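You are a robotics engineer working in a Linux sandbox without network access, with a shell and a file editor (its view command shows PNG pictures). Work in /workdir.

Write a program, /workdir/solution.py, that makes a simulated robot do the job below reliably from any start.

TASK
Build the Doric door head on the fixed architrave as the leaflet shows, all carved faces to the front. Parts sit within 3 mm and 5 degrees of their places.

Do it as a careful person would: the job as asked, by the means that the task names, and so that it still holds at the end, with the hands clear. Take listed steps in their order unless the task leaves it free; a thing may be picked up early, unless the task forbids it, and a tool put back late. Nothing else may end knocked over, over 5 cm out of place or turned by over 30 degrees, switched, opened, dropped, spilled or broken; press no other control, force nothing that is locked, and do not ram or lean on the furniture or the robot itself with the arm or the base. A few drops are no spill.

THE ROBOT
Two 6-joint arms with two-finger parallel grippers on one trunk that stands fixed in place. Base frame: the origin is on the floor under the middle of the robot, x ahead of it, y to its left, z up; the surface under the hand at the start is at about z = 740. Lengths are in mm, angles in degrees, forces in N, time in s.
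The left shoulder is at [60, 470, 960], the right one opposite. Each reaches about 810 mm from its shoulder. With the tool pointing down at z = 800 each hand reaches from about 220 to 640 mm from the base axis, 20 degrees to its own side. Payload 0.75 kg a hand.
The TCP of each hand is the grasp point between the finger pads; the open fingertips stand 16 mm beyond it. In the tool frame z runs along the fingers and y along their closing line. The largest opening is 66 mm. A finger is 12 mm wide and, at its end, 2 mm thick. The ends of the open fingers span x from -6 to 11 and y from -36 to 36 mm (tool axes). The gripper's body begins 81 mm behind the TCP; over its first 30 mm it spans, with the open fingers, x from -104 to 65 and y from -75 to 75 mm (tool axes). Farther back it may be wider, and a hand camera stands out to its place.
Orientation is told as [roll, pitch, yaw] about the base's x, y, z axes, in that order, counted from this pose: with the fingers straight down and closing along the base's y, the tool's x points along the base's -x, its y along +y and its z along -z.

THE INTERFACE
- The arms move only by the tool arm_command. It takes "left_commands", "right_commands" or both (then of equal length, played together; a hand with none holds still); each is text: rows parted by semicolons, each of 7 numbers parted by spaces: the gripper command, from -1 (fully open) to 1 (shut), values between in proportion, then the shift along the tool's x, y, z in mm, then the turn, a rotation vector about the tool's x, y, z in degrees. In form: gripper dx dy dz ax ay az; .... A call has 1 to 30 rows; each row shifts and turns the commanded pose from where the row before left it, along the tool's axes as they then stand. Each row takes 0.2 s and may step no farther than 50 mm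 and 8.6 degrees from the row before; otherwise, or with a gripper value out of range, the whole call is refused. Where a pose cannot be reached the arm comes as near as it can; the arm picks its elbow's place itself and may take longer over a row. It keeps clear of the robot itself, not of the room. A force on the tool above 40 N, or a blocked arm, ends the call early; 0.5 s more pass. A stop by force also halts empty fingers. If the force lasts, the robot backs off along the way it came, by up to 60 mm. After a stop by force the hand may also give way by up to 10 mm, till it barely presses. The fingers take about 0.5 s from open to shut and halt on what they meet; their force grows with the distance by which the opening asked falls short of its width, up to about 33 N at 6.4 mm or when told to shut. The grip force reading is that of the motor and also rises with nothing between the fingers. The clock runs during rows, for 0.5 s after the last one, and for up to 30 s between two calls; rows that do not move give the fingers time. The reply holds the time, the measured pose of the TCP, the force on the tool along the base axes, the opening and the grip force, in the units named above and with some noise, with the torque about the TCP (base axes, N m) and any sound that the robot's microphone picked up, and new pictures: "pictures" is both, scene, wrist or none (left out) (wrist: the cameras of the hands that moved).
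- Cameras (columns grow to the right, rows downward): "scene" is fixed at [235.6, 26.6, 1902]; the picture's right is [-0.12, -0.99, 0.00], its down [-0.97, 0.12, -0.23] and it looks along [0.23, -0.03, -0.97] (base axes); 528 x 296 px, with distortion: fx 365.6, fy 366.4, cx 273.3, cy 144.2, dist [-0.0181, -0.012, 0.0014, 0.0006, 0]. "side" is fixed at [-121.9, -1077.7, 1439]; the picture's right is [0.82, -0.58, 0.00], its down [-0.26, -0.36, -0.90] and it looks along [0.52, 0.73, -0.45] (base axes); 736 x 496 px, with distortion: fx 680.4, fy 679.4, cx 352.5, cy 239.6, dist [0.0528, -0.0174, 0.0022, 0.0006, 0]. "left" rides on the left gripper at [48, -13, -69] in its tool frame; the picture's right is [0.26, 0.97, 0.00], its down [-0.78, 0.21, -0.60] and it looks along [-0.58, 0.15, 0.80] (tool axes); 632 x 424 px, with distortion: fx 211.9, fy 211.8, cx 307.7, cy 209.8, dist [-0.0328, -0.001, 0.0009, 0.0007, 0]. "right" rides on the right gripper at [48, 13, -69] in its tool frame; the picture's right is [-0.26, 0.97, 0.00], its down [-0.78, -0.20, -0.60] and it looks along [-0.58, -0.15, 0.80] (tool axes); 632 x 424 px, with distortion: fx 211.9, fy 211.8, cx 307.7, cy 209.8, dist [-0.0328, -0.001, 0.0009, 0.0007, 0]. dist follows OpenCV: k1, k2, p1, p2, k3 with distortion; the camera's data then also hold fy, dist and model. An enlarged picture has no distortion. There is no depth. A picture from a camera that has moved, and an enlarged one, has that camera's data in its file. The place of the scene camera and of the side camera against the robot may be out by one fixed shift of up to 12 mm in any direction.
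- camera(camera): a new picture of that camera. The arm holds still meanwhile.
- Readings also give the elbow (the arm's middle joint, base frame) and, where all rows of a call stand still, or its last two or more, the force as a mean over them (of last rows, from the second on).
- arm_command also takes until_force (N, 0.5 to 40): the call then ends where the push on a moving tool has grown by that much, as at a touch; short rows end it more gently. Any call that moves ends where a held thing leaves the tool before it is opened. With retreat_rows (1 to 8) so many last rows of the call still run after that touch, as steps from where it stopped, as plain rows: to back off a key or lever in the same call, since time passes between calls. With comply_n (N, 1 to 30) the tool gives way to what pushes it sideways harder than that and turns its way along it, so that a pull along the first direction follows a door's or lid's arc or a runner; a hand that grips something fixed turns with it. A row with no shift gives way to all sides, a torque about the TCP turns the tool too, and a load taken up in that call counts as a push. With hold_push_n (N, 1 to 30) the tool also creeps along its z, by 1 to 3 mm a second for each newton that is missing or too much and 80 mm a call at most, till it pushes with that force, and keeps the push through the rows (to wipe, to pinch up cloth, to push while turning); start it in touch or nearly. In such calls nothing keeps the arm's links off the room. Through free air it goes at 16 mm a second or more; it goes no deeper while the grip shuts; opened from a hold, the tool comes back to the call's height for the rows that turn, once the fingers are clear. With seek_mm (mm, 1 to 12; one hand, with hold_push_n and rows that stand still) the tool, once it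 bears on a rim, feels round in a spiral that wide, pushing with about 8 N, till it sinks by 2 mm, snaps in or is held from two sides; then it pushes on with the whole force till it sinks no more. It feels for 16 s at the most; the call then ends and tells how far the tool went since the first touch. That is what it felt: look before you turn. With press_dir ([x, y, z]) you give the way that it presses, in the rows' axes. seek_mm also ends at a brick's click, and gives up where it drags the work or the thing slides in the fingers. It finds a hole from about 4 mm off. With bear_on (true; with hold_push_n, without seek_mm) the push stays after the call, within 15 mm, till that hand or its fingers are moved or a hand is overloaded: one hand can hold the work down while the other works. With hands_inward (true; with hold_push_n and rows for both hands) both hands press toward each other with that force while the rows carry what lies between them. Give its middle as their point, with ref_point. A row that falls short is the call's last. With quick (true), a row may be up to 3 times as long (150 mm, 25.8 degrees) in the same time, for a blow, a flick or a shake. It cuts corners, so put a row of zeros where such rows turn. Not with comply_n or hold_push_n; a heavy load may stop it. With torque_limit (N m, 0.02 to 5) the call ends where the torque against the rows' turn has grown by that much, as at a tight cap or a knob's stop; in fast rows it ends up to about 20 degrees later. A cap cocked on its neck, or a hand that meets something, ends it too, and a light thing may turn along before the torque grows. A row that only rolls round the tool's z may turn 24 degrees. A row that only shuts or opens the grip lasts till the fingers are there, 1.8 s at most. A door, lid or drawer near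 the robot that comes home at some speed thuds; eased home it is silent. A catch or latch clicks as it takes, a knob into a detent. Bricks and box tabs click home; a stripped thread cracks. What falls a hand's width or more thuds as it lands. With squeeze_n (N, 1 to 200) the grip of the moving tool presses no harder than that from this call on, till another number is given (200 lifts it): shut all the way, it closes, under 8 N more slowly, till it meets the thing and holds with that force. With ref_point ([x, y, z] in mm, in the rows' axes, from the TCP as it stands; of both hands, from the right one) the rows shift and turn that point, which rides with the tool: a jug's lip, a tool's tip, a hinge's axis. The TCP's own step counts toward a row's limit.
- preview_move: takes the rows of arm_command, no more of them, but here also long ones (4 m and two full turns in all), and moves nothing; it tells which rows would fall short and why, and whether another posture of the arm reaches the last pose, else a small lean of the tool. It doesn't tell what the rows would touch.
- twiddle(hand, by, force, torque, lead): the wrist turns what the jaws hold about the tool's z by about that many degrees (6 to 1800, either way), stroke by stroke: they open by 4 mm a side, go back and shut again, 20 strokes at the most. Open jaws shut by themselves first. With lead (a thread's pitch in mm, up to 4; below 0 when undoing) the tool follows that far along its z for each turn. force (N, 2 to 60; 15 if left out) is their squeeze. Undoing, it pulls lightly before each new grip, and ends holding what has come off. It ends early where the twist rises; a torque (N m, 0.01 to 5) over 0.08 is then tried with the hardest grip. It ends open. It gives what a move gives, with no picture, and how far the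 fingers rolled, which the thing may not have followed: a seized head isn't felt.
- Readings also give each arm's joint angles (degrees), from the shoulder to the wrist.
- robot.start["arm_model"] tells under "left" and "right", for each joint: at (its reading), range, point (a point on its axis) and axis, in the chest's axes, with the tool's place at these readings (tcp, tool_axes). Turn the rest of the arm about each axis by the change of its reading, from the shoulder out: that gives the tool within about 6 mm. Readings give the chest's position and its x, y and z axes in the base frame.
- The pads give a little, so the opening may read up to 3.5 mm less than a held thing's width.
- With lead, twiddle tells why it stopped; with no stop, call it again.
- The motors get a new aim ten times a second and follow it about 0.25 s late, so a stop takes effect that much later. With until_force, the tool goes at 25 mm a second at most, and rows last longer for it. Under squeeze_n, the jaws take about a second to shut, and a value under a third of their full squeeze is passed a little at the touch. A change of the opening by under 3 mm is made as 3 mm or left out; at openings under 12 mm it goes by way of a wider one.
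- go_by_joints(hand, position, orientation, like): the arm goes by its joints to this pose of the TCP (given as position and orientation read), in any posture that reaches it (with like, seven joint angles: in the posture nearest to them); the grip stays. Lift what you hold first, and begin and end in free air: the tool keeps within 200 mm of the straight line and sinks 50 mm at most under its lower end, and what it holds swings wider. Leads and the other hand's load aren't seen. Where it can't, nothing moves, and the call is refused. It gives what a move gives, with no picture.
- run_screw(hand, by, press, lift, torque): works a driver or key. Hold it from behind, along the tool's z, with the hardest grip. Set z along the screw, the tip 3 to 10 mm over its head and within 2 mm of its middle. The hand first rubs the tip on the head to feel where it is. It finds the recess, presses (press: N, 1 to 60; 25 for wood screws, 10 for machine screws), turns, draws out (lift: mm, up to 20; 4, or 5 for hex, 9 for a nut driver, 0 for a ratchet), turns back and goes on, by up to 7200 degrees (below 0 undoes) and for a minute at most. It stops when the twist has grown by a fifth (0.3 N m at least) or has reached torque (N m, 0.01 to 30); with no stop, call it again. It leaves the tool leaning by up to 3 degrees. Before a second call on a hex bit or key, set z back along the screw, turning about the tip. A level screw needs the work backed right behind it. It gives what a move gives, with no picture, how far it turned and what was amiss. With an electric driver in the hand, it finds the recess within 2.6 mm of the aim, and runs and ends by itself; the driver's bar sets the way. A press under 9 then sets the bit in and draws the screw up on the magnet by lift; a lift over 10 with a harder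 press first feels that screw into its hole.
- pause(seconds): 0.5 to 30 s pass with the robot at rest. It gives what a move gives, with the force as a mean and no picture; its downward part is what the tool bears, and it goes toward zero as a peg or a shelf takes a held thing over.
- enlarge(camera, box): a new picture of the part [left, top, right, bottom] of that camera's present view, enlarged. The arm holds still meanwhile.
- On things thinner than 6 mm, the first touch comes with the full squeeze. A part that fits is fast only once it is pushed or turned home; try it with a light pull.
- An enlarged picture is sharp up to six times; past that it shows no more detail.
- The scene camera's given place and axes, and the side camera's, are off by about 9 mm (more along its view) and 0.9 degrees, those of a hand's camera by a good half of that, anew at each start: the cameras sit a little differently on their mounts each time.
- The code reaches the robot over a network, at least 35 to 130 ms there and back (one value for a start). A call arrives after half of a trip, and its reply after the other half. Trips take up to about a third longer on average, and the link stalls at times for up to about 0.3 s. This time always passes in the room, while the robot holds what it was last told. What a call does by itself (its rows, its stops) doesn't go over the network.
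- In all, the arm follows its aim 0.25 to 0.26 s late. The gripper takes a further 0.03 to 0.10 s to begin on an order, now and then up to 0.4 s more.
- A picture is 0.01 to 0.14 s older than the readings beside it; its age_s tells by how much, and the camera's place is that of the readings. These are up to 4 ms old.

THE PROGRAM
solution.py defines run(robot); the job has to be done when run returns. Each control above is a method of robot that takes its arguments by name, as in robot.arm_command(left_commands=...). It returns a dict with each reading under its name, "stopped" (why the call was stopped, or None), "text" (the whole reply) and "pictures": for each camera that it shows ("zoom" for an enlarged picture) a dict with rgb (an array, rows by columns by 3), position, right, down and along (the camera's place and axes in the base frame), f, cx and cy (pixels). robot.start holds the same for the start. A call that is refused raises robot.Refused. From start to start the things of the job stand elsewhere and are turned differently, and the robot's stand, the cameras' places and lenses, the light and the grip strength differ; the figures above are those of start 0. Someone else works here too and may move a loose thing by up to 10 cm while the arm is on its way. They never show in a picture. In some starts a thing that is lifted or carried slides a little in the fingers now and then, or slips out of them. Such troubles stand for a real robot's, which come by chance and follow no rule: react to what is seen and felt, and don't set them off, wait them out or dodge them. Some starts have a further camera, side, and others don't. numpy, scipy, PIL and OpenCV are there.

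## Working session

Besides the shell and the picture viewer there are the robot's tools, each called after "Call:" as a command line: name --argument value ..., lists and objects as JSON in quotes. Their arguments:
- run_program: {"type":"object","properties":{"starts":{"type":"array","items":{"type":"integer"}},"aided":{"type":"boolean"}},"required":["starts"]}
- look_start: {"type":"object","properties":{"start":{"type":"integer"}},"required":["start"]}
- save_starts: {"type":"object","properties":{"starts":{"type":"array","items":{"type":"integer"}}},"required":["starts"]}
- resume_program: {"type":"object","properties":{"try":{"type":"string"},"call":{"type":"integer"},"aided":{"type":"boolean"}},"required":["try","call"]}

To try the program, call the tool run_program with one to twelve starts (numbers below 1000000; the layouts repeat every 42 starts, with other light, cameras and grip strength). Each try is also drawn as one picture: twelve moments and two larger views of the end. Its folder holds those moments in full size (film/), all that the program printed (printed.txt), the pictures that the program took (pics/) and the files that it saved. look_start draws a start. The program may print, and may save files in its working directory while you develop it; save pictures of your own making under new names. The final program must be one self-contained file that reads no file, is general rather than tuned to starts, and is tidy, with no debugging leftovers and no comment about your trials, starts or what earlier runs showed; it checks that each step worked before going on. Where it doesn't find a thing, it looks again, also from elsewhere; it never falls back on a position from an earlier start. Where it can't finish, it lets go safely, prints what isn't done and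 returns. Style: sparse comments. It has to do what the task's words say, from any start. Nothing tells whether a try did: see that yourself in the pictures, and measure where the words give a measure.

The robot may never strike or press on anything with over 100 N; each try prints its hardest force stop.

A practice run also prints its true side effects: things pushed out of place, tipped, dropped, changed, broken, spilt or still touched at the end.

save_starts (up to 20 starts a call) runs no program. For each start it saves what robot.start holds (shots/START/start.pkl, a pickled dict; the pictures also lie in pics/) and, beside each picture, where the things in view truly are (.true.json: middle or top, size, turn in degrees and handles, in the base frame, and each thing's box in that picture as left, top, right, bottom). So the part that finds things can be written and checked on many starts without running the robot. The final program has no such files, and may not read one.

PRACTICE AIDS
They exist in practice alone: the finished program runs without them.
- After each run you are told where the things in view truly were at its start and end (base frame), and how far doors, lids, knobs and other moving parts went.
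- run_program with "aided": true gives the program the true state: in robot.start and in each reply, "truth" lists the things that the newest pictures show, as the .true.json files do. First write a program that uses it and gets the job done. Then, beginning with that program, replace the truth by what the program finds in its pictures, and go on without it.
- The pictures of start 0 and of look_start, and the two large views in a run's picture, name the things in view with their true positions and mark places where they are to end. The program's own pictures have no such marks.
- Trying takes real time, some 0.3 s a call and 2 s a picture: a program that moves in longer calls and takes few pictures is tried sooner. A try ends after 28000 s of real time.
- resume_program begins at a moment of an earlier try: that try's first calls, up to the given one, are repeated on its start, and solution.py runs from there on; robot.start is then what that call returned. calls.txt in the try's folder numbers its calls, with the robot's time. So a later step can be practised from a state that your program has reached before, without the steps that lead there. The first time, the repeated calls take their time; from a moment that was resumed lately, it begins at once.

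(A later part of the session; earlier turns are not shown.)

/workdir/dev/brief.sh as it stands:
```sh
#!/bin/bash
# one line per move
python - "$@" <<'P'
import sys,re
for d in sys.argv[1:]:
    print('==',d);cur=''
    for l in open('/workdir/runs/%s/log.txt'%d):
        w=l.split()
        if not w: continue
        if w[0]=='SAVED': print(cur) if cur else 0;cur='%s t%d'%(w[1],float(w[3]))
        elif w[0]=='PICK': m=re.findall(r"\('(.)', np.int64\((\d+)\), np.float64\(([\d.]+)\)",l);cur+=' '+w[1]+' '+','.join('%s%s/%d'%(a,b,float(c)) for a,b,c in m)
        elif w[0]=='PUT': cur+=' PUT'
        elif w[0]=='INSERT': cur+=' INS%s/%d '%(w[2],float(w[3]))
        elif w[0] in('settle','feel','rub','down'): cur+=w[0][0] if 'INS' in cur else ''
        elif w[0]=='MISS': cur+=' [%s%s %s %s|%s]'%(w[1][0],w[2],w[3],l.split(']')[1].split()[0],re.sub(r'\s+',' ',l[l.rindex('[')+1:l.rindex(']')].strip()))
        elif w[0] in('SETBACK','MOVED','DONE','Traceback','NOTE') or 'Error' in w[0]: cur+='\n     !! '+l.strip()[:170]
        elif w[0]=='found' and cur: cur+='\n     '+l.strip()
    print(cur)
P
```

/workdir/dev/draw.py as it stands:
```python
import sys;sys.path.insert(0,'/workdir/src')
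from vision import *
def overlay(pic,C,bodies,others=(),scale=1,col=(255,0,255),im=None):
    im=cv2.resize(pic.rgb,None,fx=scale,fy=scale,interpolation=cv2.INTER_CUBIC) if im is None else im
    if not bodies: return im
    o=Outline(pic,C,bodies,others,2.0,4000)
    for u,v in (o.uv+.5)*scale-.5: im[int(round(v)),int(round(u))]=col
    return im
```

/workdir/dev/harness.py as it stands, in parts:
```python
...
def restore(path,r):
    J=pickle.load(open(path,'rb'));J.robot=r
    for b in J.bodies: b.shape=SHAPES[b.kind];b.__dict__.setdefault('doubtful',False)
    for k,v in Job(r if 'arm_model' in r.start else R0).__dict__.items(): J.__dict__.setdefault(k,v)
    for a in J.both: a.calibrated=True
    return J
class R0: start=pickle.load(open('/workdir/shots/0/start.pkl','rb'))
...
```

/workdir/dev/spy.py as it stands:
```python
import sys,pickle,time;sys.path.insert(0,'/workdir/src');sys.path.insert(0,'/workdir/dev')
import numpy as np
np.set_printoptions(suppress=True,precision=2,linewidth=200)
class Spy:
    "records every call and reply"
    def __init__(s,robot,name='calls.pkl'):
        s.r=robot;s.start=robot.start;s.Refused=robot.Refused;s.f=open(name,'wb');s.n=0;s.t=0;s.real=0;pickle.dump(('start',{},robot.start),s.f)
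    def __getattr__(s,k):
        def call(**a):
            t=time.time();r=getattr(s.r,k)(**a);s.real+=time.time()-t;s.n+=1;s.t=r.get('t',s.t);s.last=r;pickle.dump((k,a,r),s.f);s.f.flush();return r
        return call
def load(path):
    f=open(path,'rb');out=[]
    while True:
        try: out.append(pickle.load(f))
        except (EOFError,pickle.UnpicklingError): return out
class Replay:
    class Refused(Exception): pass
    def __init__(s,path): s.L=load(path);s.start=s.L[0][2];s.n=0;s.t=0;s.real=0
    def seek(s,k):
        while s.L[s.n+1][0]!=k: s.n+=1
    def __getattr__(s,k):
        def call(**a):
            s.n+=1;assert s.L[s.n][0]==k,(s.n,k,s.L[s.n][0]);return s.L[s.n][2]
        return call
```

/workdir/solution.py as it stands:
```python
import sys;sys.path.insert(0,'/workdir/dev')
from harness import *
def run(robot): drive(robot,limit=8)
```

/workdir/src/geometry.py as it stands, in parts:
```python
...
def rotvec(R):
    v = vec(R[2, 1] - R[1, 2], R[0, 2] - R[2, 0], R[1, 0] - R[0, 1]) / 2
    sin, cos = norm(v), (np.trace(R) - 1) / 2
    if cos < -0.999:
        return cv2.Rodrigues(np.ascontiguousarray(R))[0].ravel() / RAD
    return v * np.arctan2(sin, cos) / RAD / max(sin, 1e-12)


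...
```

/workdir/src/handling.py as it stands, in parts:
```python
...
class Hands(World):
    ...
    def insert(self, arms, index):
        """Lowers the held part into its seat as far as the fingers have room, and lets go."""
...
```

View /workdir/v/a.png

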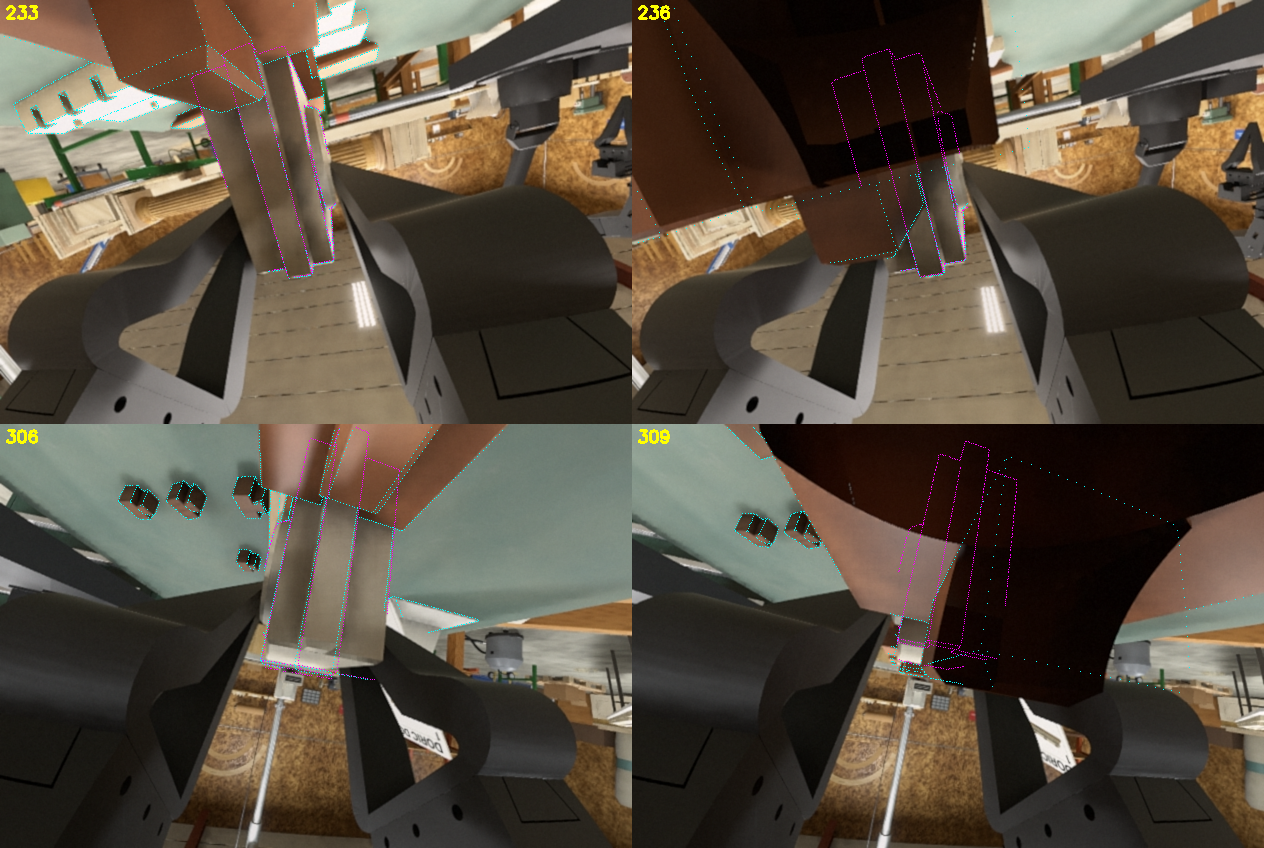

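```bash
cd /workdir; cat dev/b.sh dev/seg.sh dev/drv.sh; bash dev/b.sh 025_start14 | cut -c1-200
```

```text
#!/bin/bash
bash /workdir/dev/brief.sh "$@" | sed -E 's/s{3,}/S/g; s/f{3,}/F/g; s/ t[0-9]+ / /; s/-0\. /0 /g; s/ 0\. / 0 /g' | cut -c1-230
#!/bin/bash
# log between two saved states
awk -v a="$2" -v b="$3" '$1=="SAVED"&&$2>=a{p=1} $1=="SAVED"&&$2>=b{p=0} p' /workdir/runs/$1/log.txt | sed -E 's/ +/ /g; s/-0\. /0 /g; s/-0\.\]/0]/g; s/array//g; s/,//g; s/np\.(int|float)64//g' | awk '$1=="look"{printf "L%s/%s ",$4,$6;next} $1=="#"{printf "#%s ",$2;next} $1=="facing"{next} {print}' | cut -c1-150
#!/bin/bash
# writes a dev driver; argument: extra arguments of drive
printf "import sys;sys.path.insert(0,'/workdir/dev')\nfrom harness import *\ndef run(robot): drive(robot$1)\n" > /workdir/solution.py
== 025_start14
49 dentil l37/28 PUT
65 triglyph r7/52 INS2/0 ssffd [t2 0.46 0.46|0.1 0.1 0.2 0.1 -0.4 0.8]
92 triglyph r5/52 INS3/0 SFd [t3 0.48 0.48|0.3 0.1 0.2 0 -0.6 -0.3]
121 triglyph r289/40 PUT
137 triglyph l7/52 INS0/0 SFd [t0 0.49 0.49|0. -0.4 0.2 -0.1 -0.4 -0.1]
163 triglyph r289/40 PUT
182 triglyph l9/52 INS1/0 SFd [t1 0.51 0.52|0 -0.3 0.1 0 -0.3 -0.3]
214 panel r169/33 INS2/10 ssffdd [p2 0.4 0.47|-1. -0.4 0.5 0.5 1.4 0.6]
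243 panel r550/33 INS1/28 SFd [p1 0.47 0.44|0.5 -2.9 2.3 -1.1 -0.5 -0.6]
274 panel r744/33 PUT
291 panel l76/33 INS0/20 SFr INS0/20 Sff INS0/10 SF INS0/10 S INS0/10 S
     !! SETBACK 368 the panel does not go in PUT
394 panel l200/33 INS0/10 SFr INS0/10 SFr INS0/0 SFr INS0/0 Sffddrd
     !! SETBACK 478 the panel cannot be seated as it is held PUT
504 panel l68/33 INS0/36 SFd [p0 0.24 0.36|-0.2 -0.1 1.1 -0.8 0.4 -0.7]
534 [p0 0.38 0.42|1.8 -0.4 0.9 0.4 -3.3 1.3] [p1 0.44 0.48|3. 0.7 0.7 0.8 -2.2 1.4] [p2 0.49 0.5|2.7 -0.9 0.7 -0.4 -2.4 -0.5]
542 band l114/42 PUT
561 band l12/42,r183/42 INS0/0 SFd [b0 0.38 0.43|0.6 -0.9 1.4 -1.3 -0.1 -0.4] [b0 0.56 0.57|0.6 -0.7 -0.1 0.2 -0.1 -0.]
602 dentil l33/28 INS0/0 Sffd [d0 0.37 0.41|0.2 0.1 -1.4 0.1 2. 0.6]
630 dentil r33/28 INS7/0 SFd [d7 0.36 0.42|-1.9 0.2 3.9 -0.8 -1.1 -1.3] [d7 0.36 0.41|1.3 0.2 -0.5 1. 0.4 -0.1]
662 dentil r33/28 INS6/0 SFd [d6 0.37 0.42|-0.8 -0.1 2.4 -0.9 -0.8 -1.5] [d6 0.34 0.35|0.6 0.1 0.2 0.7 -1. -0.1]
693 dentil l33/28 INS1/0 SFd [d1 0.33 0.38|1.1 -0.3 -1.2 -0.1 0 0.2]
724 dentil r35/28 INS5/0 Sffd [d5 0.4 0.42|-0.9 -0.2 2. -0.9 -0.5 -1.1]
754 dentil l39/28 INS2/0 SFd [d2 0.32 0.34|-1.1 -0.1 1.3 -0.1 0.5 0.1]
784 dentil r43/28 INS4/0 SFrd [d4 0.1 0.41|0.2 -1.1 0.9 -0.6 4.6 -0.7] [d4 0.2 0.39|1.6 -0.5 1.4 -0.3 3.9 -0.8]
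822 dentil l45/28 INS3/0 SFrd [d3 0.35 0.36|0.8 -0.1 -0.6 -0.7 -1.1 -0.3]
856 [d0 0.3 0.33|1.3 0.3 -0.2 0.2 -1. -0.8] [d1 0.32 0.33|1.2 0.1 0.3 0.2 -2.3 -0.8] [d3 0.33 0.33|1.1 -0.2 0.4 -0.7 -2.8 0.4] [d2 0.31 0.33|1.2 -0.6 0.4 -0.5 -2.1 -1.9] [d6 0.3 0.34|1. -0.2 0 0.6 -0.
863 corona l158/58 PUT
     !! SETBACK 875 in row 4 (left hand): the force on the tool passed its limit at 40 N (the readings are from after the stop); t PUT
     !! SETBACK 878 in row 5 (left hand): the force on the tool passed its limit at 40 N (the readings are from after the stop); t PUT
     !! SETBACK 881 in row 5 (left hand): the force on the tool passed its limit at 40 N (the readings are from after the stop); t PUT
910 corona l172/58 PUT
928 corona l16/58,r183/58 INS0/0 SFd [c0 0.48 0.53|1. 0.1 1. -0.3 -0.1 -0.2] [c0 0.5 0.53|0.9 -0.8 0.1 0.1 -0.1 -0.1]
973 crown l172/57 PUT
991 crown l16/57,r183/57 INS0/0 SFd [c0 0.41 0.45|0.8 0.4 1.2 -0.2 -0.1 -0.2] [c0 0.5 0.55|0.1 0.2 2.4 2.4 -0.3 -0.3]
     !! DONE {'triglyph': 0, 'panel': 0, 'band': 0, 'dentil': 0, 'corona': 0, 'crown': 0}
1045 t1399
```

```bash
cd /workdir; cat dev/harness.py dev/calls.py src/notes.py dev/build.py; cat src/header.txt
```

```text
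import sys,os,time,traceback;sys.path.insert(0,'/workdir/dev')
from spy import *
import notes
from job import *
from draw import overlay
class Stop(Exception): pass
def start(robot,spy=True,base=0,until=None,limit=99):
    r=Spy(robot) if spy else robot;notes.LOG['f']=open('log.txt','w');n=[0];f=open('seen.pkl','wb')
    def keep(tag,pics,C=None,bodies=None,extra=None):
        if tag=='state':
            save(pics,r,base)
            if until and until(pics): raise Stop
            return
        if tag=='setback':
            note('SETBACK',r.n+base,str(pics).replace('a move was stopped: stopped ','')[:110]);n[0]+=1
            if not isinstance(pics,Setback): note(traceback.format_exc())
            if n[0]>=limit: raise Stop
            return
        if tag=='survey': cv2.imwrite('survey%d.jpg'%r.n,overlay(pics,C,bodies)[...,::-1]);return
        d=dict(tag=tag,n=r.n,k=len(pics),C=C,bodies=[(b.kind,b.T.copy(),b.seat) for b in bodies])
        if tag=='look': d.update(arm=extra.name,tool=extra.tool(),gap=extra.gap,q=extra.q,x=extra.x,held=bodies.index(extra.held) if extra.held else None);notes.note('   #',r.n)
        pickle.dump(d,f);f.flush()
    notes.LOG['keep']=keep
    return r
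def save(J,r,base=0):
    J.robot=None;s=J.__dict__.pop('sight',None);pickle.dump(J,open('state%d.pkl'%(r.n+base),'wb'));J.robot=r;J.sight=s;note('SAVED',r.n+base,'t',r.t,'real',r.real,'cpu',time.process_time())
def restore(path,r):
    J=pickle.load(open(path,'rb'));J.robot=r
    for b in J.bodies: b.shape=SHAPES[b.kind];b.__dict__.setdefault('doubtful',False)
    for k,v in Job(r if 'arm_model' in r.start else R0).__dict__.items(): J.__dict__.setdefault(k,v)
    for a in J.both: a.calibrated=True
    return J
class R0: start=pickle.load(open('/workdir/shots/0/start.pkl','rb'))
def drive(robot,state=None,limit=14,until=None,before=None):
    base=int(state.split('state')[-1][:-4]) if state else 0;r=start(robot,True,base,until,limit)
    J=restore('/workdir/runs/'+state,r) if state else Job(r)
    try:
        if before: before(J)
        J.work();J.finish();note('DONE',J.undone())
    except Stop: note('DONE stopped')
    except Exception: note(traceback.format_exc())
    save(J,r,base)
import sys;sys.path.insert(0,'/workdir/dev')
from harness import *
L=load('/workdir/runs/%s/calls.pkl'%sys.argv[1]);a,b,h=int(sys.argv[2]),int(sys.argv[3]),sys.argv[4]
for i in range(a,b+1):
    k,arg,r=L[i]
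    if k in('camera','enlarge'): continue
    rows=np.array([[float(x) for x in t.split()] for t in arg.get(h+'_commands','0 0 0 0 0 0 0').split(';')])
    print(i,k[:3],'mm',norm(rows[:,1:4]).round().astype(int)[:10],'p',np.round(r[h+'_position']),'F',np.round(r[h+'_wrist_force']),'q',np.round(r[h+'_joint angles']).astype(int),'gap',r[h+'_finger_gap'],(r['stopped'] or '')[:17])
import numpy as np,time
np.set_printoptions(suppress=True,precision=1,linewidth=200)
LOG={}
def note(*a):
    if 'f' in LOG: print(*[round(float(x),2) if isinstance(x,(float,np.floating)) else x for x in a],file=LOG['f'],flush=True)
def keep(*a,**k):
    if 'keep' in LOG: LOG['keep'](*a,**k)
import re
out,imports=[],[]
for m in 'geometry shapes vision arms overhead planning world handling job'.split():
    lines=[]
    for l in open('/workdir/src/%s.py'%m).read().split('\n'):
        if l.endswith('#D') or re.match(r'from \w+ import \*',l): continue
        if m!='geometry' and re.match(r'(from|import) ',l): imports.append(l);continue
        lines.append(l)
    out.append('\n'.join(lines).strip('\n'))
s='\n\n\n'.join(out)+'\n'
s=s.replace('from scipy.spatial import','\n'.join(imports+['from scipy.spatial import']),1)
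s=open('/workdir/src/header.txt').read()+s
open('/workdir/solution.py','w').write(s);compile(s,'solution.py','exec');print(s.count('\n'),'lines')
assert 'note(' not in s.replace('denote','') and 'keep(' not in s
"""Builds the Doric door head.

The parts are found in the scene camera's pictures. Each hand's camera is fitted to models of the parts, which
calibrates that arm, measures how a part sits in the fingers, steers it into its seat and checks it there.
"""
```

```bash
cd /workdir; python dev/calls.py 025_start14 863 912 left | cut -c1-190; bash dev/seg.sh 025_start14 863 928 | grep -v settle | cut -c1-170
```

```text
865 arm mm [0] p [ 62. 244. 935.] F [-0. -3. -1.] q [ 90 -20   0 136   0  64   0] gap 38.0 
866 arm mm [15 18 23 25 36 39 39 39 40 40] p [742. 325. 806.] F [ 2. -0.  4.] q [ 15  59   0  51 -18  30  19] gap 66.0 
867 arm mm [0] p [741. 325. 805.] F [-0.  1.  2.] q [ 15  59   0  51 -19  30  19] gap 66.0 
869 arm mm [ 8 10  0] p [743. 321. 786.] F [-2.  2.  3.] q [ 15  62   0  51 -20  28  20] gap 66.0 
870 arm mm [2 0] p [741. 322. 783.] F [-14.   4.   3.] q [ 15  62   0  51 -20  29  21] gap 66.0 
871 arm mm [7 6 6 0] p [742. 322. 764.] F [-12.   4.   3.] q [ 15  64   0  50 -21  26  22] gap 66.0 
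872 arm mm [0 0 0] p [744. 323. 764.] F [-10.   2.   3.] q [ 15  64   0  50 -21  26  22] gap 57.8 
873 arm mm [23  8  8  8  0  0] p [741. 326. 783.] F [ 15.  -5. -10.] q [ 15  61   0  52 -21  28  22] gap 57.8 
875 arm mm [13 19 27 22 17 21 20 19 18 17] p [731. 328. 775.] F [-5.  1. -1.] q [ 15  61   0  53 -18  31  19] gap 57.8 stopped in row 4 
876 arm mm [15  8  8  8  0  0] p [726. 328. 788.] F [ 6. -1. -9.] q [ 15  59   0  53 -18  34  18] gap 57.8 
877 go_ mm [0] p [725. 328. 788.] F [ 1.  0. -2.] q [ 15  59   0  53 -18  34  18] gap 57.8 
878 arm mm [21 23 22 22 18 22 21 20 19 18] p [706. 334. 776.] F [ 3. -1. -2.] q [ 15  59   0  53 -16  40  16] gap 57.8 stopped in row 5 
879 arm mm [15  8 12  8  0  0] p [704. 335. 796.] F [ 6. -2. -8.] q [ 15  57   0  53 -15  43  15] gap 57.8 
880 go_ mm [0] p [703. 335. 795.] F [ 8. -3. -2.] q [ 15  57   0  54 -15  43  15] gap 57.8 
881 arm mm [21 18 21 21 19 21 21 20 20 18] p [686. 338. 793.] F [ 0.  1. -2.] q [ 15  56   0  54 -14  49  14] gap 57.8 stopped in row 5 
882 arm mm [19  8  8  8  0  0] p [683. 340. 810.] F [ 3. -1. -8.] q [ 15  54   0  54 -14  52  14] gap 57.8 
883 go_ mm [0] p [682. 340. 810.] F [ 2. -1. -2.] q [ 15  54   0  53 -13  52  14] gap 57.8 
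884 arm mm [22 19 22 20 21 21 20 19 16 21] p [436. 146. 872.] F [ 1. -1.  1.] q [ 55  44   0  68 -38  87 119] gap 57.8 
885 arm mm [22 21 17 11 11  0  0] p [436. 143. 790.] F [-1. -0. -0.] q [ 55  53   0  69 -39  80 125] gap 57.8 
887 arm mm [ 6 11  0] p [437. 156. 766.] F [ 6. -9. -8.] q [ 53  51   0  74 -35  72 124] gap 57.8 
888 arm mm [13  2  2  0] p [439. 152. 765.] F [-6.  8.  5.] q [ 53  52   0  73 -35  72 124] gap 57.8 
889 arm mm [7] p [440. 152. 765.] F [ 5. -6. -0.] q [ 53  52   0  73 -35  72 124] gap 57.8 
890 arm mm [0 0 0] p [439. 152. 765.] F [ 5. -6. -2.] q [ 53  52   0  73 -35  71 124] gap 66.0 
891 arm mm [15 10 10  0  0] p [439. 152. 796.] F [ 7. -7. -4.] q [ 53  48   0  74 -34  74 122] gap 66.0 
893 arm mm [0 0 0] p [439. 152. 796.] F [ 6. -8. -6.] q [ 53  48   0  74 -34  74 122] gap 66.0 
894 arm mm [13  9  9  9  9  9  9  0  0] p [438. 152. 857.] F [ 0.  1. -4.] q [ 53  42   0  72 -33  80 118] gap 66.0 
895 arm mm [10 11 14 17 21 13 13 15 14 15] p [ 70. 235. 941.] F [ 0. -5.  1.] q [ 89 -18   0 132  -2  66   4] gap 66.0 
896 arm mm [8 6 0 0] p [ 61. 245. 939.] F [-0. -6.  1.] q [ 90 -20   0 135   0  66   0] gap 66.0 
912 arm mm [11  9 11 14 18 11 11 13 13 14] p [424. 156. 804.] F [-6.  6.  2.] q [ 44  37   0  85  -9  58 100] gap 66.0 
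SAVED 863 t 1161.9 real 1156.27 cpu 132.22
PLAN corona [3.3 inf] [1.9 1.7]
PICK corona [739.6 324.2 753.4] [('l' (158) (58.0) ([ 0.  0.  13.5]) ([ 0.6 0  -0.8]))]
L1.16/0.58 #868  refit corona 0.78 134 [0 -1. 0.9 0.1 -0.1 0.6]
 gaps [57.8]
L0.77/0.53 #874  refit corona 0.68 86 [-0.5 -0.4 0.3 -0.9 0.1 0.2]
PUT corona [345. -30.7 740. ] [ 0. 0. -90.7]
SETBACK 875 in row 4 (left hand): the force on the tool passed its limit at 40 N (the readings are from after the stop); t
PUT corona [425. 150. 740.] [ 0. 0. 60.]
SETBACK 878 in row 5 (left hand): the force on the tool passed its limit at 40 N (the readings are from after the stop); t
PUT corona [425. 150. 740.] [ 0. 0. 60.]
SETBACK 881 in row 5 (left hand): the force on the tool passed its limit at 40 N (the readings are from after the stop); t
PUT corona [425. 150. 740.] [ 0. 0. 60.]
L1.01/0.37 #886  refit corona 0.14 97 [ 0.4 0 1.6 4.6 -3.4 0.1]
 refit corona 0.55 116 [-3. -5.7 -1.4 6.1 -3.3 -0.3]
L0.75/0.45 #892  refit corona 0.75 142 [ 0.4 1.9 0.9 0.2 -0.1 0.6]
 still corona 0.52 3.62 0.13
 still crown 0.74 0.08 0.09
SAVED 910 t 1226.6 real 1204.0 cpu 138.55
PLAN corona [5.9 inf] [1.9 1.7]
PICK corona [427.8 154.8 754.2] [('l' (172) (58.0) ([ 0.  0.  13.5]) ([ 0.  0.1 -1. ]))]
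L0.97/0.49 #914  refit corona 0.85 185 [-0.1 0.1 0.1 -0.1 0. 0.2]
 gaps [57.8]
L0.72/0.52 #919  refit corona 0.69 184 [ 0. -1.2 0.5 -0.2 -0.3 0.1]
PUT corona [345. -30.7 740. ] [ 0. 0. -90.7]
L1.01/0.64 #922  refit corona 0.68 181 [-0.3 0.6 0.3 0 -0.3 0 ]
L0.67/0.61 #928  refit corona 0.72 181 [ 0.3 0.2 1.5 -0.2 -0.1 -0.2]
```

```bash
cd /workdir; ls runs/025_start14 | head -80 | tr '\n' ' '; ls runs/025_start14/film; python - <<'E'
import sys;sys.path.insert(0,'/workdir/dev')
from harness import *
L=load('/workdir/runs/025_start14/calls.pkl')
for i in (875,878,881):
    print(i,L[i][2]['stopped']); print(L[i][2]['text'][:900])
J=restore('/workdir/runs/025_start14/state863.pkl',type('R',(),{'start':R0.start})())
for b in J.bodies:
    if b.kind in('corona','crown','leaflet','architrave'): print(b.kind,b.middle,rotvec(b.T[:3,:3]))
E
```

```text
calls.pkl calls.txt film film.png log.txt pics printed.txt seen.pkl solution.py state1045.pkl state121.pkl state137.pkl state163.pkl state182.pkl state214.pkl state243.pkl state274.pkl state291.pkl state394.pkl state49.pkl state504.pkl state534.pkl state542.pkl state561.pkl state602.pkl state630.pkl state65.pkl state662.pkl state693.pkl state724.pkl state754.pkl state784.pkl state822.pkl state856.pkl state863.pkl state910.pkl state92.pkl state928.pkl state973.pkl state991.pkl survey19.jpg survey394.jpg survey504.jpg survey910.jpg 00_0s.png
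01_68s.png
02_156s.png
03_233s.png
04_336s.png
05_560s.png
06_661s.png
07_822s.png
08_973s.png
09_1162s.png
10_1302s.png
11_1400s.png
875 stopped in row 4 (left hand): the force on the tool passed its limit at 40 N (the readings are from after the stop); the commanded pose is now the measured one
t: 1187.2
left_position: [730.7, 328.0, 775.2]
left_orientation: [6.9, -37.5, -10.8]
left_wrist_force: [-4.6, 1.3, -1.3]
left_moment: [0.07, 0.09, 0.03]
left_finger_gap: 57.8
left_gripper_force: 22.9
left_joint angles: [14.7, 61.1, 0.0, 52.6, -18.4, 30.7, 19.1]
left_elbow: [342.0, 396.1, 1053.0]
right_position: [61.8, -248.0, 937.7]
right_orientation: [-0.6, 0.4, 89.3]
right_wrist_force: [0.2, 1.6, -0.3]
right_moment: [-0.13, -0.02, 0.02]
right_finger_gap: 38.0
right_gripper_force: 0.0
right_joint angles: [90.1, -20.6, 0.0, 135.0, -0.6, 66.0, 0.9]
right_elbow: [60.2, -520.0, 1262.0]
left joints allow a turn about the tool's z of: [190.0, -150.0]
chest position: [0.3, 0.0, 960.0]
chest axes: [[1.0, 0.0, -0.0001], [0.0, 1.0, 0.0], [0.0001, 0.0, 1.0]]
stops so far: 1, the hardest at 40 N
stopped in row 4 (left hand): the force on the tool passed its limit at 40 N (the readings are from afte
878 stopped in row 5 (left hand): the force on the tool passed its limit at 40 N (the readings are from after the stop); the commanded pose is now the measured one
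t: 1191.7
left_position: [706.4, 333.8, 776.4]
left_orientation: [7.6, -29.2, -10.0]
left_wrist_force: [3.2, -1.1, -1.5]
left_moment: [0.01, 0.18, 0.05]
left_finger_gap: 57.8
left_gripper_force: 22.7
left_joint angles: [14.9, 59.1, 0.0, 53.1, -15.5, 40.3, 16.2]
left_elbow: [338.1, 396.1, 1063.2]
right_position: [61.8, -248.1, 937.6]
right_orientation: [-0.6, 0.4, 89.3]
right_wrist_force: [0.1, 0.7, 0.0]
right_moment: [-0.08, -0.01, 0.02]
right_finger_gap: 38.0
right_gripper_force: 0.1
right_joint angles: [90.1, -20.6, 0.0, 135.1, -0.6, 66.0, 0.9]
right_elbow: [60.2, -520.0, 1262.0]
left joints allow a turn about the tool's z of: [190.0, -160.0]
chest position: [0.3, 0.0, 960.0]
chest axes: [[1.0, 0.0, -0.0001], [0.0, 1.0, 0.0], [0.0001, 0.0, 1.0]]
stops so far: 2, the hardest at 40 N
stopped in row 5 (left hand): the force on the tool passed its limit at 40 N (the readings are from after
881 stopped in row 5 (left hand): the force on the tool passed its limit at 40 N (the readings are from after the stop); the commanded pose is now the measured one
t: 1196.2
left_position: [686.1, 338.1, 793.2]
left_orientation: [8.2, -23.0, -9.8]
left_wrist_force: [0.4, 0.6, -1.5]
left_moment: [0.14, 0.14, 0.01]
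left_finger_gap: 57.8
left_gripper_force: 23.2
left_joint angles: [15.1, 56.2, 0.0, 53.7, -13.7, 48.7, 14.0]
left_elbow: [333.1, 397.0, 1077.1]
right_position: [61.7, -248.1, 937.6]
right_orientation: [-0.6, 0.4, 89.3]
right_wrist_force: [-0.1, 1.2, -0.1]
right_moment: [-0.07, -0.02, -0.04]
right_finger_gap: 38.0
right_gripper_force: 0.0
right_joint angles: [90.1, -20.6, 0.0, 135.1, -0.6, 66.0, 0.9]
right_elbow: [60.2, -520.0, 1262.0]
left joints allow a turn about the tool's z of: [190.0, -160.0]
chest position: [0.3, 0.0, 960.0]
chest axes: [[1.0, 0.0, -0.0001], [0.0, 1.0, 0.0], [0.0001, 0.0, 1.0]]
stops so far: 3, the hardest at 40 N
stopped in row 5 (left hand): the force on the tool passed its limit at 40 N (the readings are from afte
leaflet [ 833.  -393.8  867. ] [  0.   0. -90.]
architrave [557.4 -30.7 775. ] [  0.    0.  -90.7]
corona [739.6 324.2 753.4] [ 0.   0.  -2.8]
crown [553.9 458.7 753. ] [ 0.   0.  -5.5]
```

```bash
cd /workdir; bash dev/seg.sh 025_start14 291 394 | cut -c1-130 | head -120
```

```text
SAVED 291 t 462.6 real 415.33 cpu 59.03
PLAN panel 0 4.65 16.03 1.67 2.98 False
PICK panel [ 275.5 -148.3 772.8] [('l' (76) (33.0) ([-8.  0.6 42. ]) ([ 0.  -0.6 -0.8]))]
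L1.13/0.49 #295  refit panel 0.47 224 [-0.6 0.1 1. -0.1 0.2 -0.3]
 settle l [ 0.2 1.3 -1.2 0.1 0 0.1] 0.91
 gaps [32.3]
L0.77/0.47 #299  refit panel 0.62 234 [-0.4 1.1 0.1 -0.4 -0.2 0.6]
L1.19/0.45 #302  refit panel 0.53 235 [-0.1 -0.2 0.4 -0.1 0 -0.1]
 refit panel 0.58 553 [0 -0.1 -0.1 0.2 -0.1 -0.3]
INSERT panel 0 20
 settle l [ 0.9 0.4 -0.6 0.1 -0.1 0.4] 0.92
L0.5/0.47 #305  refit panel 0.53 234 [ 0.1 -0.1 0.3 -0.1 0.1 0.4]
 refit panel 0.57 553 [-0.1 0 -0.1 0.1 -0.2 -0.4]
 settle l [ 0.6 1.6 -1.8 0.1 -0.1 0.5] 3.28
 settle l [ 0.4 -1.2 1.3 -0.5 -0.4 -0.2] 2.32
 settle l [-0.5 0.4 3. 0 -0.2 -0.1] 1.22
 settle l [-0.1 0 -0.5 0 0. -0.1] 0.21
 feel l [-0.1 0 -4.5 0 0. -0.1]
 feel l [-1.1 1. -1.8 0.4 0.6 0.1]
 feel l [-0.4 -0.2 -0.8 0.1 0.1 -0.5]
 feel l [ 1. -0.7 -0.9 0. 0.1 0 ]
 feel l [ 0.7 0.8 -1.9 0.4 0.3 0.2]
 feel l [-1.8 -0.5 -0.9 0.1 0.6 -0.4]
 feel l [-1.3 0.6 -0.6 0.7 0.4 -0.4]
 rub [([-1.8 0.9 0.5 0.7 0.2 -0.6])]
L0.43/0.47 #318  refit panel 0.48 242 [ 0.1 0.5 0.9 -3.3 0.2 0.6]
 refit panel 0.54 558 [-0.1 -0.7 -0.9 1.4 -0.1 -0.7]
INSERT panel 0 20
 settle l [ 1.3 1. -0.4 -0.2 0. -0.2] 1.33
 settle l [-0.3 0.3 0 -0.4 0.3 -0.1] 0.44
L0.42/0.48 #322  refit panel 0.54 243 [0 0.2 0.3 -0.3 0.1 0.2]
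 refit panel 0.58 564 [ 0.1 -0.1 -0.2 0.3 -0.1 -0.1]
 settle l [-0.5 1.4 -1.3 -0.4 0.3 -0.1] 2.86
 settle l [-0.8 0.6 -0.6 -0.4 0.3 -0.2] 1.59
 settle l [-0.8 -0.9 -0.5 -1. 0.2 -0.1] 1.88
 settle l [ 0.7 0.5 0.6 -0.7 -0.3 0.3] 1.42
 feel l [ 0.7 0.5 -3.4 -0.7 -0.3 0.3]
 feel l [-2. -1.4 4.4 -0.3 -0.2 -0.4]
L0.38/0.48 #328  refit panel 0.47 228 [-0.2 -0.8 1.5 -7.9 0.2 -0.1]
 refit panel 0.54 563 [0 0 -0.1 0. -0.1 -0.4]
 in [([-1.4 4.9 2.4 7.7 -0.5 -0.5])]
L0.36/0.46 #331  refit panel 0.46 242 [ 0. 0.2 0.2 -0.3 0. 0.3]
 refit panel 0.51 566 [ 0.1 -0.2 -0.3 -0.2 -0.1 -0.2]
INSERT panel 0 10
 settle l [ 1.1 0.6 0. 0. -0.4 -0.1] 1.07
 settle l [ 0.2 -1. 0.8 -0.5 -0.4 0 ] 1.04
 settle l [-2.2 1.1 0. 0.1 0.1 -0.2] 2.19
L0.62/0.47 #336  refit panel 0.51 241 [0. 0.1 0.6 0.3 0.2 0.2]
 refit panel 0.57 584 [ 0.1 -0.1 -0.1 0.1 -0.1 -0.1]
 settle l [-2.3 2.2 -1.5 -0.3 0 -0.3] 4.69
 settle l [-0.7 0 0.8 -0.6 -0.1 0.4] 1.36
 settle l [ 1.9 -2. 1.7 -1.2 -0.6 0.3] 3.93
 settle l [ 1.1 -0.5 1.2 -1. -0.6 -0.1] 2.16
 feel l [ 1.1 -0.5 -2.8 -1. -0.6 -0.1]
 feel l [-1.2 2.4 -3.6 -0.3 0.2 0.2]
 feel l [0 -1.2 1.1 -0.9 -0.4 0.1]
 feel l [ 1.3 -1.9 0.7 -1.1 -0.6 0.4]
 feel l [-2. 2.4 0.2 -0.3 0.1 0. ]
 feel l [ 1.1 -0.7 2.6 -0.6 -0.7 0.5]
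L0.41/0.48 #346  refit panel 0.38 240 [0 -0.6 1.7 -5.8 0.1 0.1]
 refit panel 0.44 647 [ 0.1 0. 0.1 0.1 0 -0.2]
 in [([ 0.8 4.2 0.7 5.2 -0.8 0.9])]
L0.36/0.46 #349  refit panel 0.42 245 [0 -0.1 -0.7 -1.2 -0.1 0.3]
 refit panel 0.45 677 [ 0.2 -0.1 -0.1 0.2 0. 0 ]
INSERT panel 0 10
 settle l [ 1.3 0.9 1.5 -0.1 -0.3 -0.2] 1.35
 settle l [ 0.2 -0.2 4.5 -0.3 -0.1 -0.4] 1.49
 settle l [ 1.1 -0.8 4.3 -0.5 -0.3 0.1] 1.43
L0.76/0.47 #354  refit panel 0.39 251 [-0.1 0.3 0.5 -1.4 0.1 0.1]
 refit panel 0.45 708 [ 0.1 -0.3 -0.5 0.6 0. -0.3]
 settle l [ 0.9 0.9 3. 0.4 -0.4 0.2] 1.85
 settle l [ 0.1 -0.8 4.4 0.3 -0.2 0 ] 1.77
 settle l [ -1.5 0.5 -10.7 0.6 0.9 0. ] 4.29
L0.48/0.43 #359  refit panel 0.46 248 [0 0.2 0.3 -0.3 0.2 0.3]
 refit panel 0.49 664 [ 0.1 -0.2 -0.1 0.1 -0.1 -0.2]
INSERT panel 0 10
 settle l [ 1.3 -2.9 2.4 -0.2 -0.4 0.1] 2.85
 settle l [ 0.9 -0.6 1.7 0.3 -0.4 -0.1] 0.91
L0.44/0.43 #363  refit panel 0.42 252 [-0.1 0.1 0.4 -0.2 0. 0.1]
 refit panel 0.45 708 [ 0.1 -0.2 -0.2 0.3 0 -0.1]
 settle l [ 0.8 0.6 0.8 0.3 -0.5 0.2] 1.57
 settle l [ 0.3 -0.8 4.3 0.2 -0.6 -0.1] 1.72
 settle l [ 1.2 -1.7 10.2 0 -1.1 0. ] 4.06
L0.43/0.47 #368  refit panel 0.36 248 [-0.3 0.6 -0.6 1. 0.3 0.1]
 refit panel 0.38 733 [ 0.1 -0.4 -0.6 0.7 0 -0.3]
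 refit panel 0.36 248 [-0.3 0.6 -0.6 1. 0.3 0.1]
 refit panel 0.38 732 [ 0.1 -0.4 -0.6 0.7 0. -0.3]
SETBACK 368 the panel does not go in
PUT panel [324.4 100. 740. ] [ 0. 0. -90.]
L0.91/0.45 #371  refit panel 0.52 248 [-0.1 0.1 1.1 -1.9 -0.3 0.2]
L0.63/0.42 #377  refit panel 0.41 200 [ 0.4 -1.5 0.9 -0.2 0.2 -0.2]
 still corona 0.43 0.27 0.01
 still band 0.7 0.09 0.05
 still crown 0.74 0.07 0.09
 still panel 0.66 0.22 0.12
 still dentil 0.42 0.1 0.36
 still dentil 0.42 0.32 0.25
 still dentil 0.3 0.52 0.14
 still dentil 0.38 0.08 0.1
 still dentil 0.41 0.18 0.21
 still dentil 0.37 0.14 0.16
 still dentil 0.34 0.1 0.29
 still dentil 0.33 0.11 0.55
```

```bash
cd /workdir; cat dev/replay.py dev/spy.py; sed -n '/^class Chain/,$p' src/geometry.py
```

```text
import sys;sys.path.insert(0,'/workdir/dev')
from harness import *
import glob
def replay(d,call,verbose=False,cache={}):
    "job restored at the last state before a call, with a robot that replays"
    n=max(k for k in (int(p.split('state')[-1][:-4]) for p in glob.glob('/workdir/runs/%s/state*.pkl'%d)) if k<call)
    if d not in cache: cache.clear();cache[d]=Replay('/workdir/runs/%s/calls.pkl'%d)
    r=cache[d];r.n=n
    if verbose: notes.LOG['f']=sys.stdout
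    return restore('/workdir/runs/%s/state%d.pkl'%(d,n),r),r
import sys,pickle,time;sys.path.insert(0,'/workdir/src');sys.path.insert(0,'/workdir/dev')
import numpy as np
np.set_printoptions(suppress=True,precision=2,linewidth=200)
class Spy:
    "records every call and reply"
    def __init__(s,robot,name='calls.pkl'):
        s.r=robot;s.start=robot.start;s.Refused=robot.Refused;s.f=open(name,'wb');s.n=0;s.t=0;s.real=0;pickle.dump(('start',{},robot.start),s.f)
    def __getattr__(s,k):
        def call(**a):
            t=time.time();r=getattr(s.r,k)(**a);s.real+=time.time()-t;s.n+=1;s.t=r.get('t',s.t);s.last=r;pickle.dump((k,a,r),s.f);s.f.flush();return r
        return call
def load(path):
    f=open(path,'rb');out=[]
    while True:
        try: out.append(pickle.load(f))
        except (EOFError,pickle.UnpicklingError): return out
class Replay:
    class Refused(Exception): pass
    def __init__(s,path): s.L=load(path);s.start=s.L[0][2];s.n=0;s.t=0;s.real=0
    def seek(s,k):
        while s.L[s.n+1][0]!=k: s.n+=1
    def __getattr__(s,k):
        def call(**a):
            s.n+=1;assert s.L[s.n][0]==k,(s.n,k,s.L[s.n][0]);return s.L[s.n][2]
        return call
class Chain:
    """An arm's joints: azimuth, shoulder, elbow, forearm roll, wrist pitch, wrist roll."""
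    UPPER, FORE, HAND, CRANK = 305.94, 300.0, 199.7, 11.31
    LOW = vec(-115, -90, 24, -150, 14, -165)
    HIGH = vec(115, 66, 160, 150, 118, 165)
    FLANGE = np.array([[0, 0, 1.0], [0, 1, 0], [-1, 0, 0]])

    def __init__(self, shoulder):
        self.shoulder = shoulder

    def frames(self, q):
        R1 = rz(q[0])
        elbow = self.shoulder + R1 @ ry(q[1] + self.CRANK)[:, 2] * self.UPPER
        R3 = R1 @ ry(q[1] + q[2] - 90)
        wrist = elbow + R3[:, 0] * self.FORE
        R4 = R3 @ rx(q[3])
        R5 = R4 @ ry(q[4])
        T = pose(R5 @ rx(q[5]) @ self.FLANGE, wrist + R5[:, 0] * self.HAND)
        axes = np.array([UP, R1[:, 1], R1[:, 1], R3[:, 0], R4[:, 1], R5[:, 0]])
        return T, np.array([self.shoulder, self.shoulder, elbow, wrist, wrist, wrist]), axes

    def tool(self, q):
        return self.frames(q)[0]

    def jacobian(self, q, about):
        _, points, axes = self.frames(q)
        return np.vstack([np.cross(axes, about - points).T * RAD, axes.T])

    def joints(self, T):
        """The angles for one tool pose or for an array of them; out of reach, the arm is straight."""
        x, y, z = np.moveaxis(T[..., :3, 3] - T[..., :3, 2] * self.HAND - self.shoulder, -1, 0)
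        azimuth = np.arctan2(y, x)
        bend = np.arccos(np.clip((x * x + y * y + z * z - self.UPPER ** 2 - self.FORE ** 2) / (2 * self.UPPER * self.FORE), -1, 1))
        lean = np.arctan2(np.hypot(x, y), z) - np.arctan2(self.FORE * np.sin(bend), self.UPPER + self.FORE * np.cos(bend))
        out = np.stack([np.cos(azimuth), np.sin(azimuth), 0 * x], -1)
        along = out * np.sin(lean + bend)[..., None] + UP * np.cos(lean + bend)[..., None]
        across = np.cross(UP, out)
        M = np.stack([along, across, np.cross(along, across)], -2) @ T[..., :3, :3] @ self.FLANGE.T
        return np.stack([azimuth, lean - self.CRANK * RAD, bend + self.CRANK * RAD, np.arctan2(M[..., 1, 0], -M[..., 2, 0]),
                         np.arccos(np.clip(M[..., 0, 0], -1, 1)), np.arctan2(M[..., 0, 1], M[..., 0, 2])], -1) / RAD

    def allows(self, q, slack=0.0):
        return ((q > self.LOW - slack) & (q < self.HIGH + slack)).all(-1)
```

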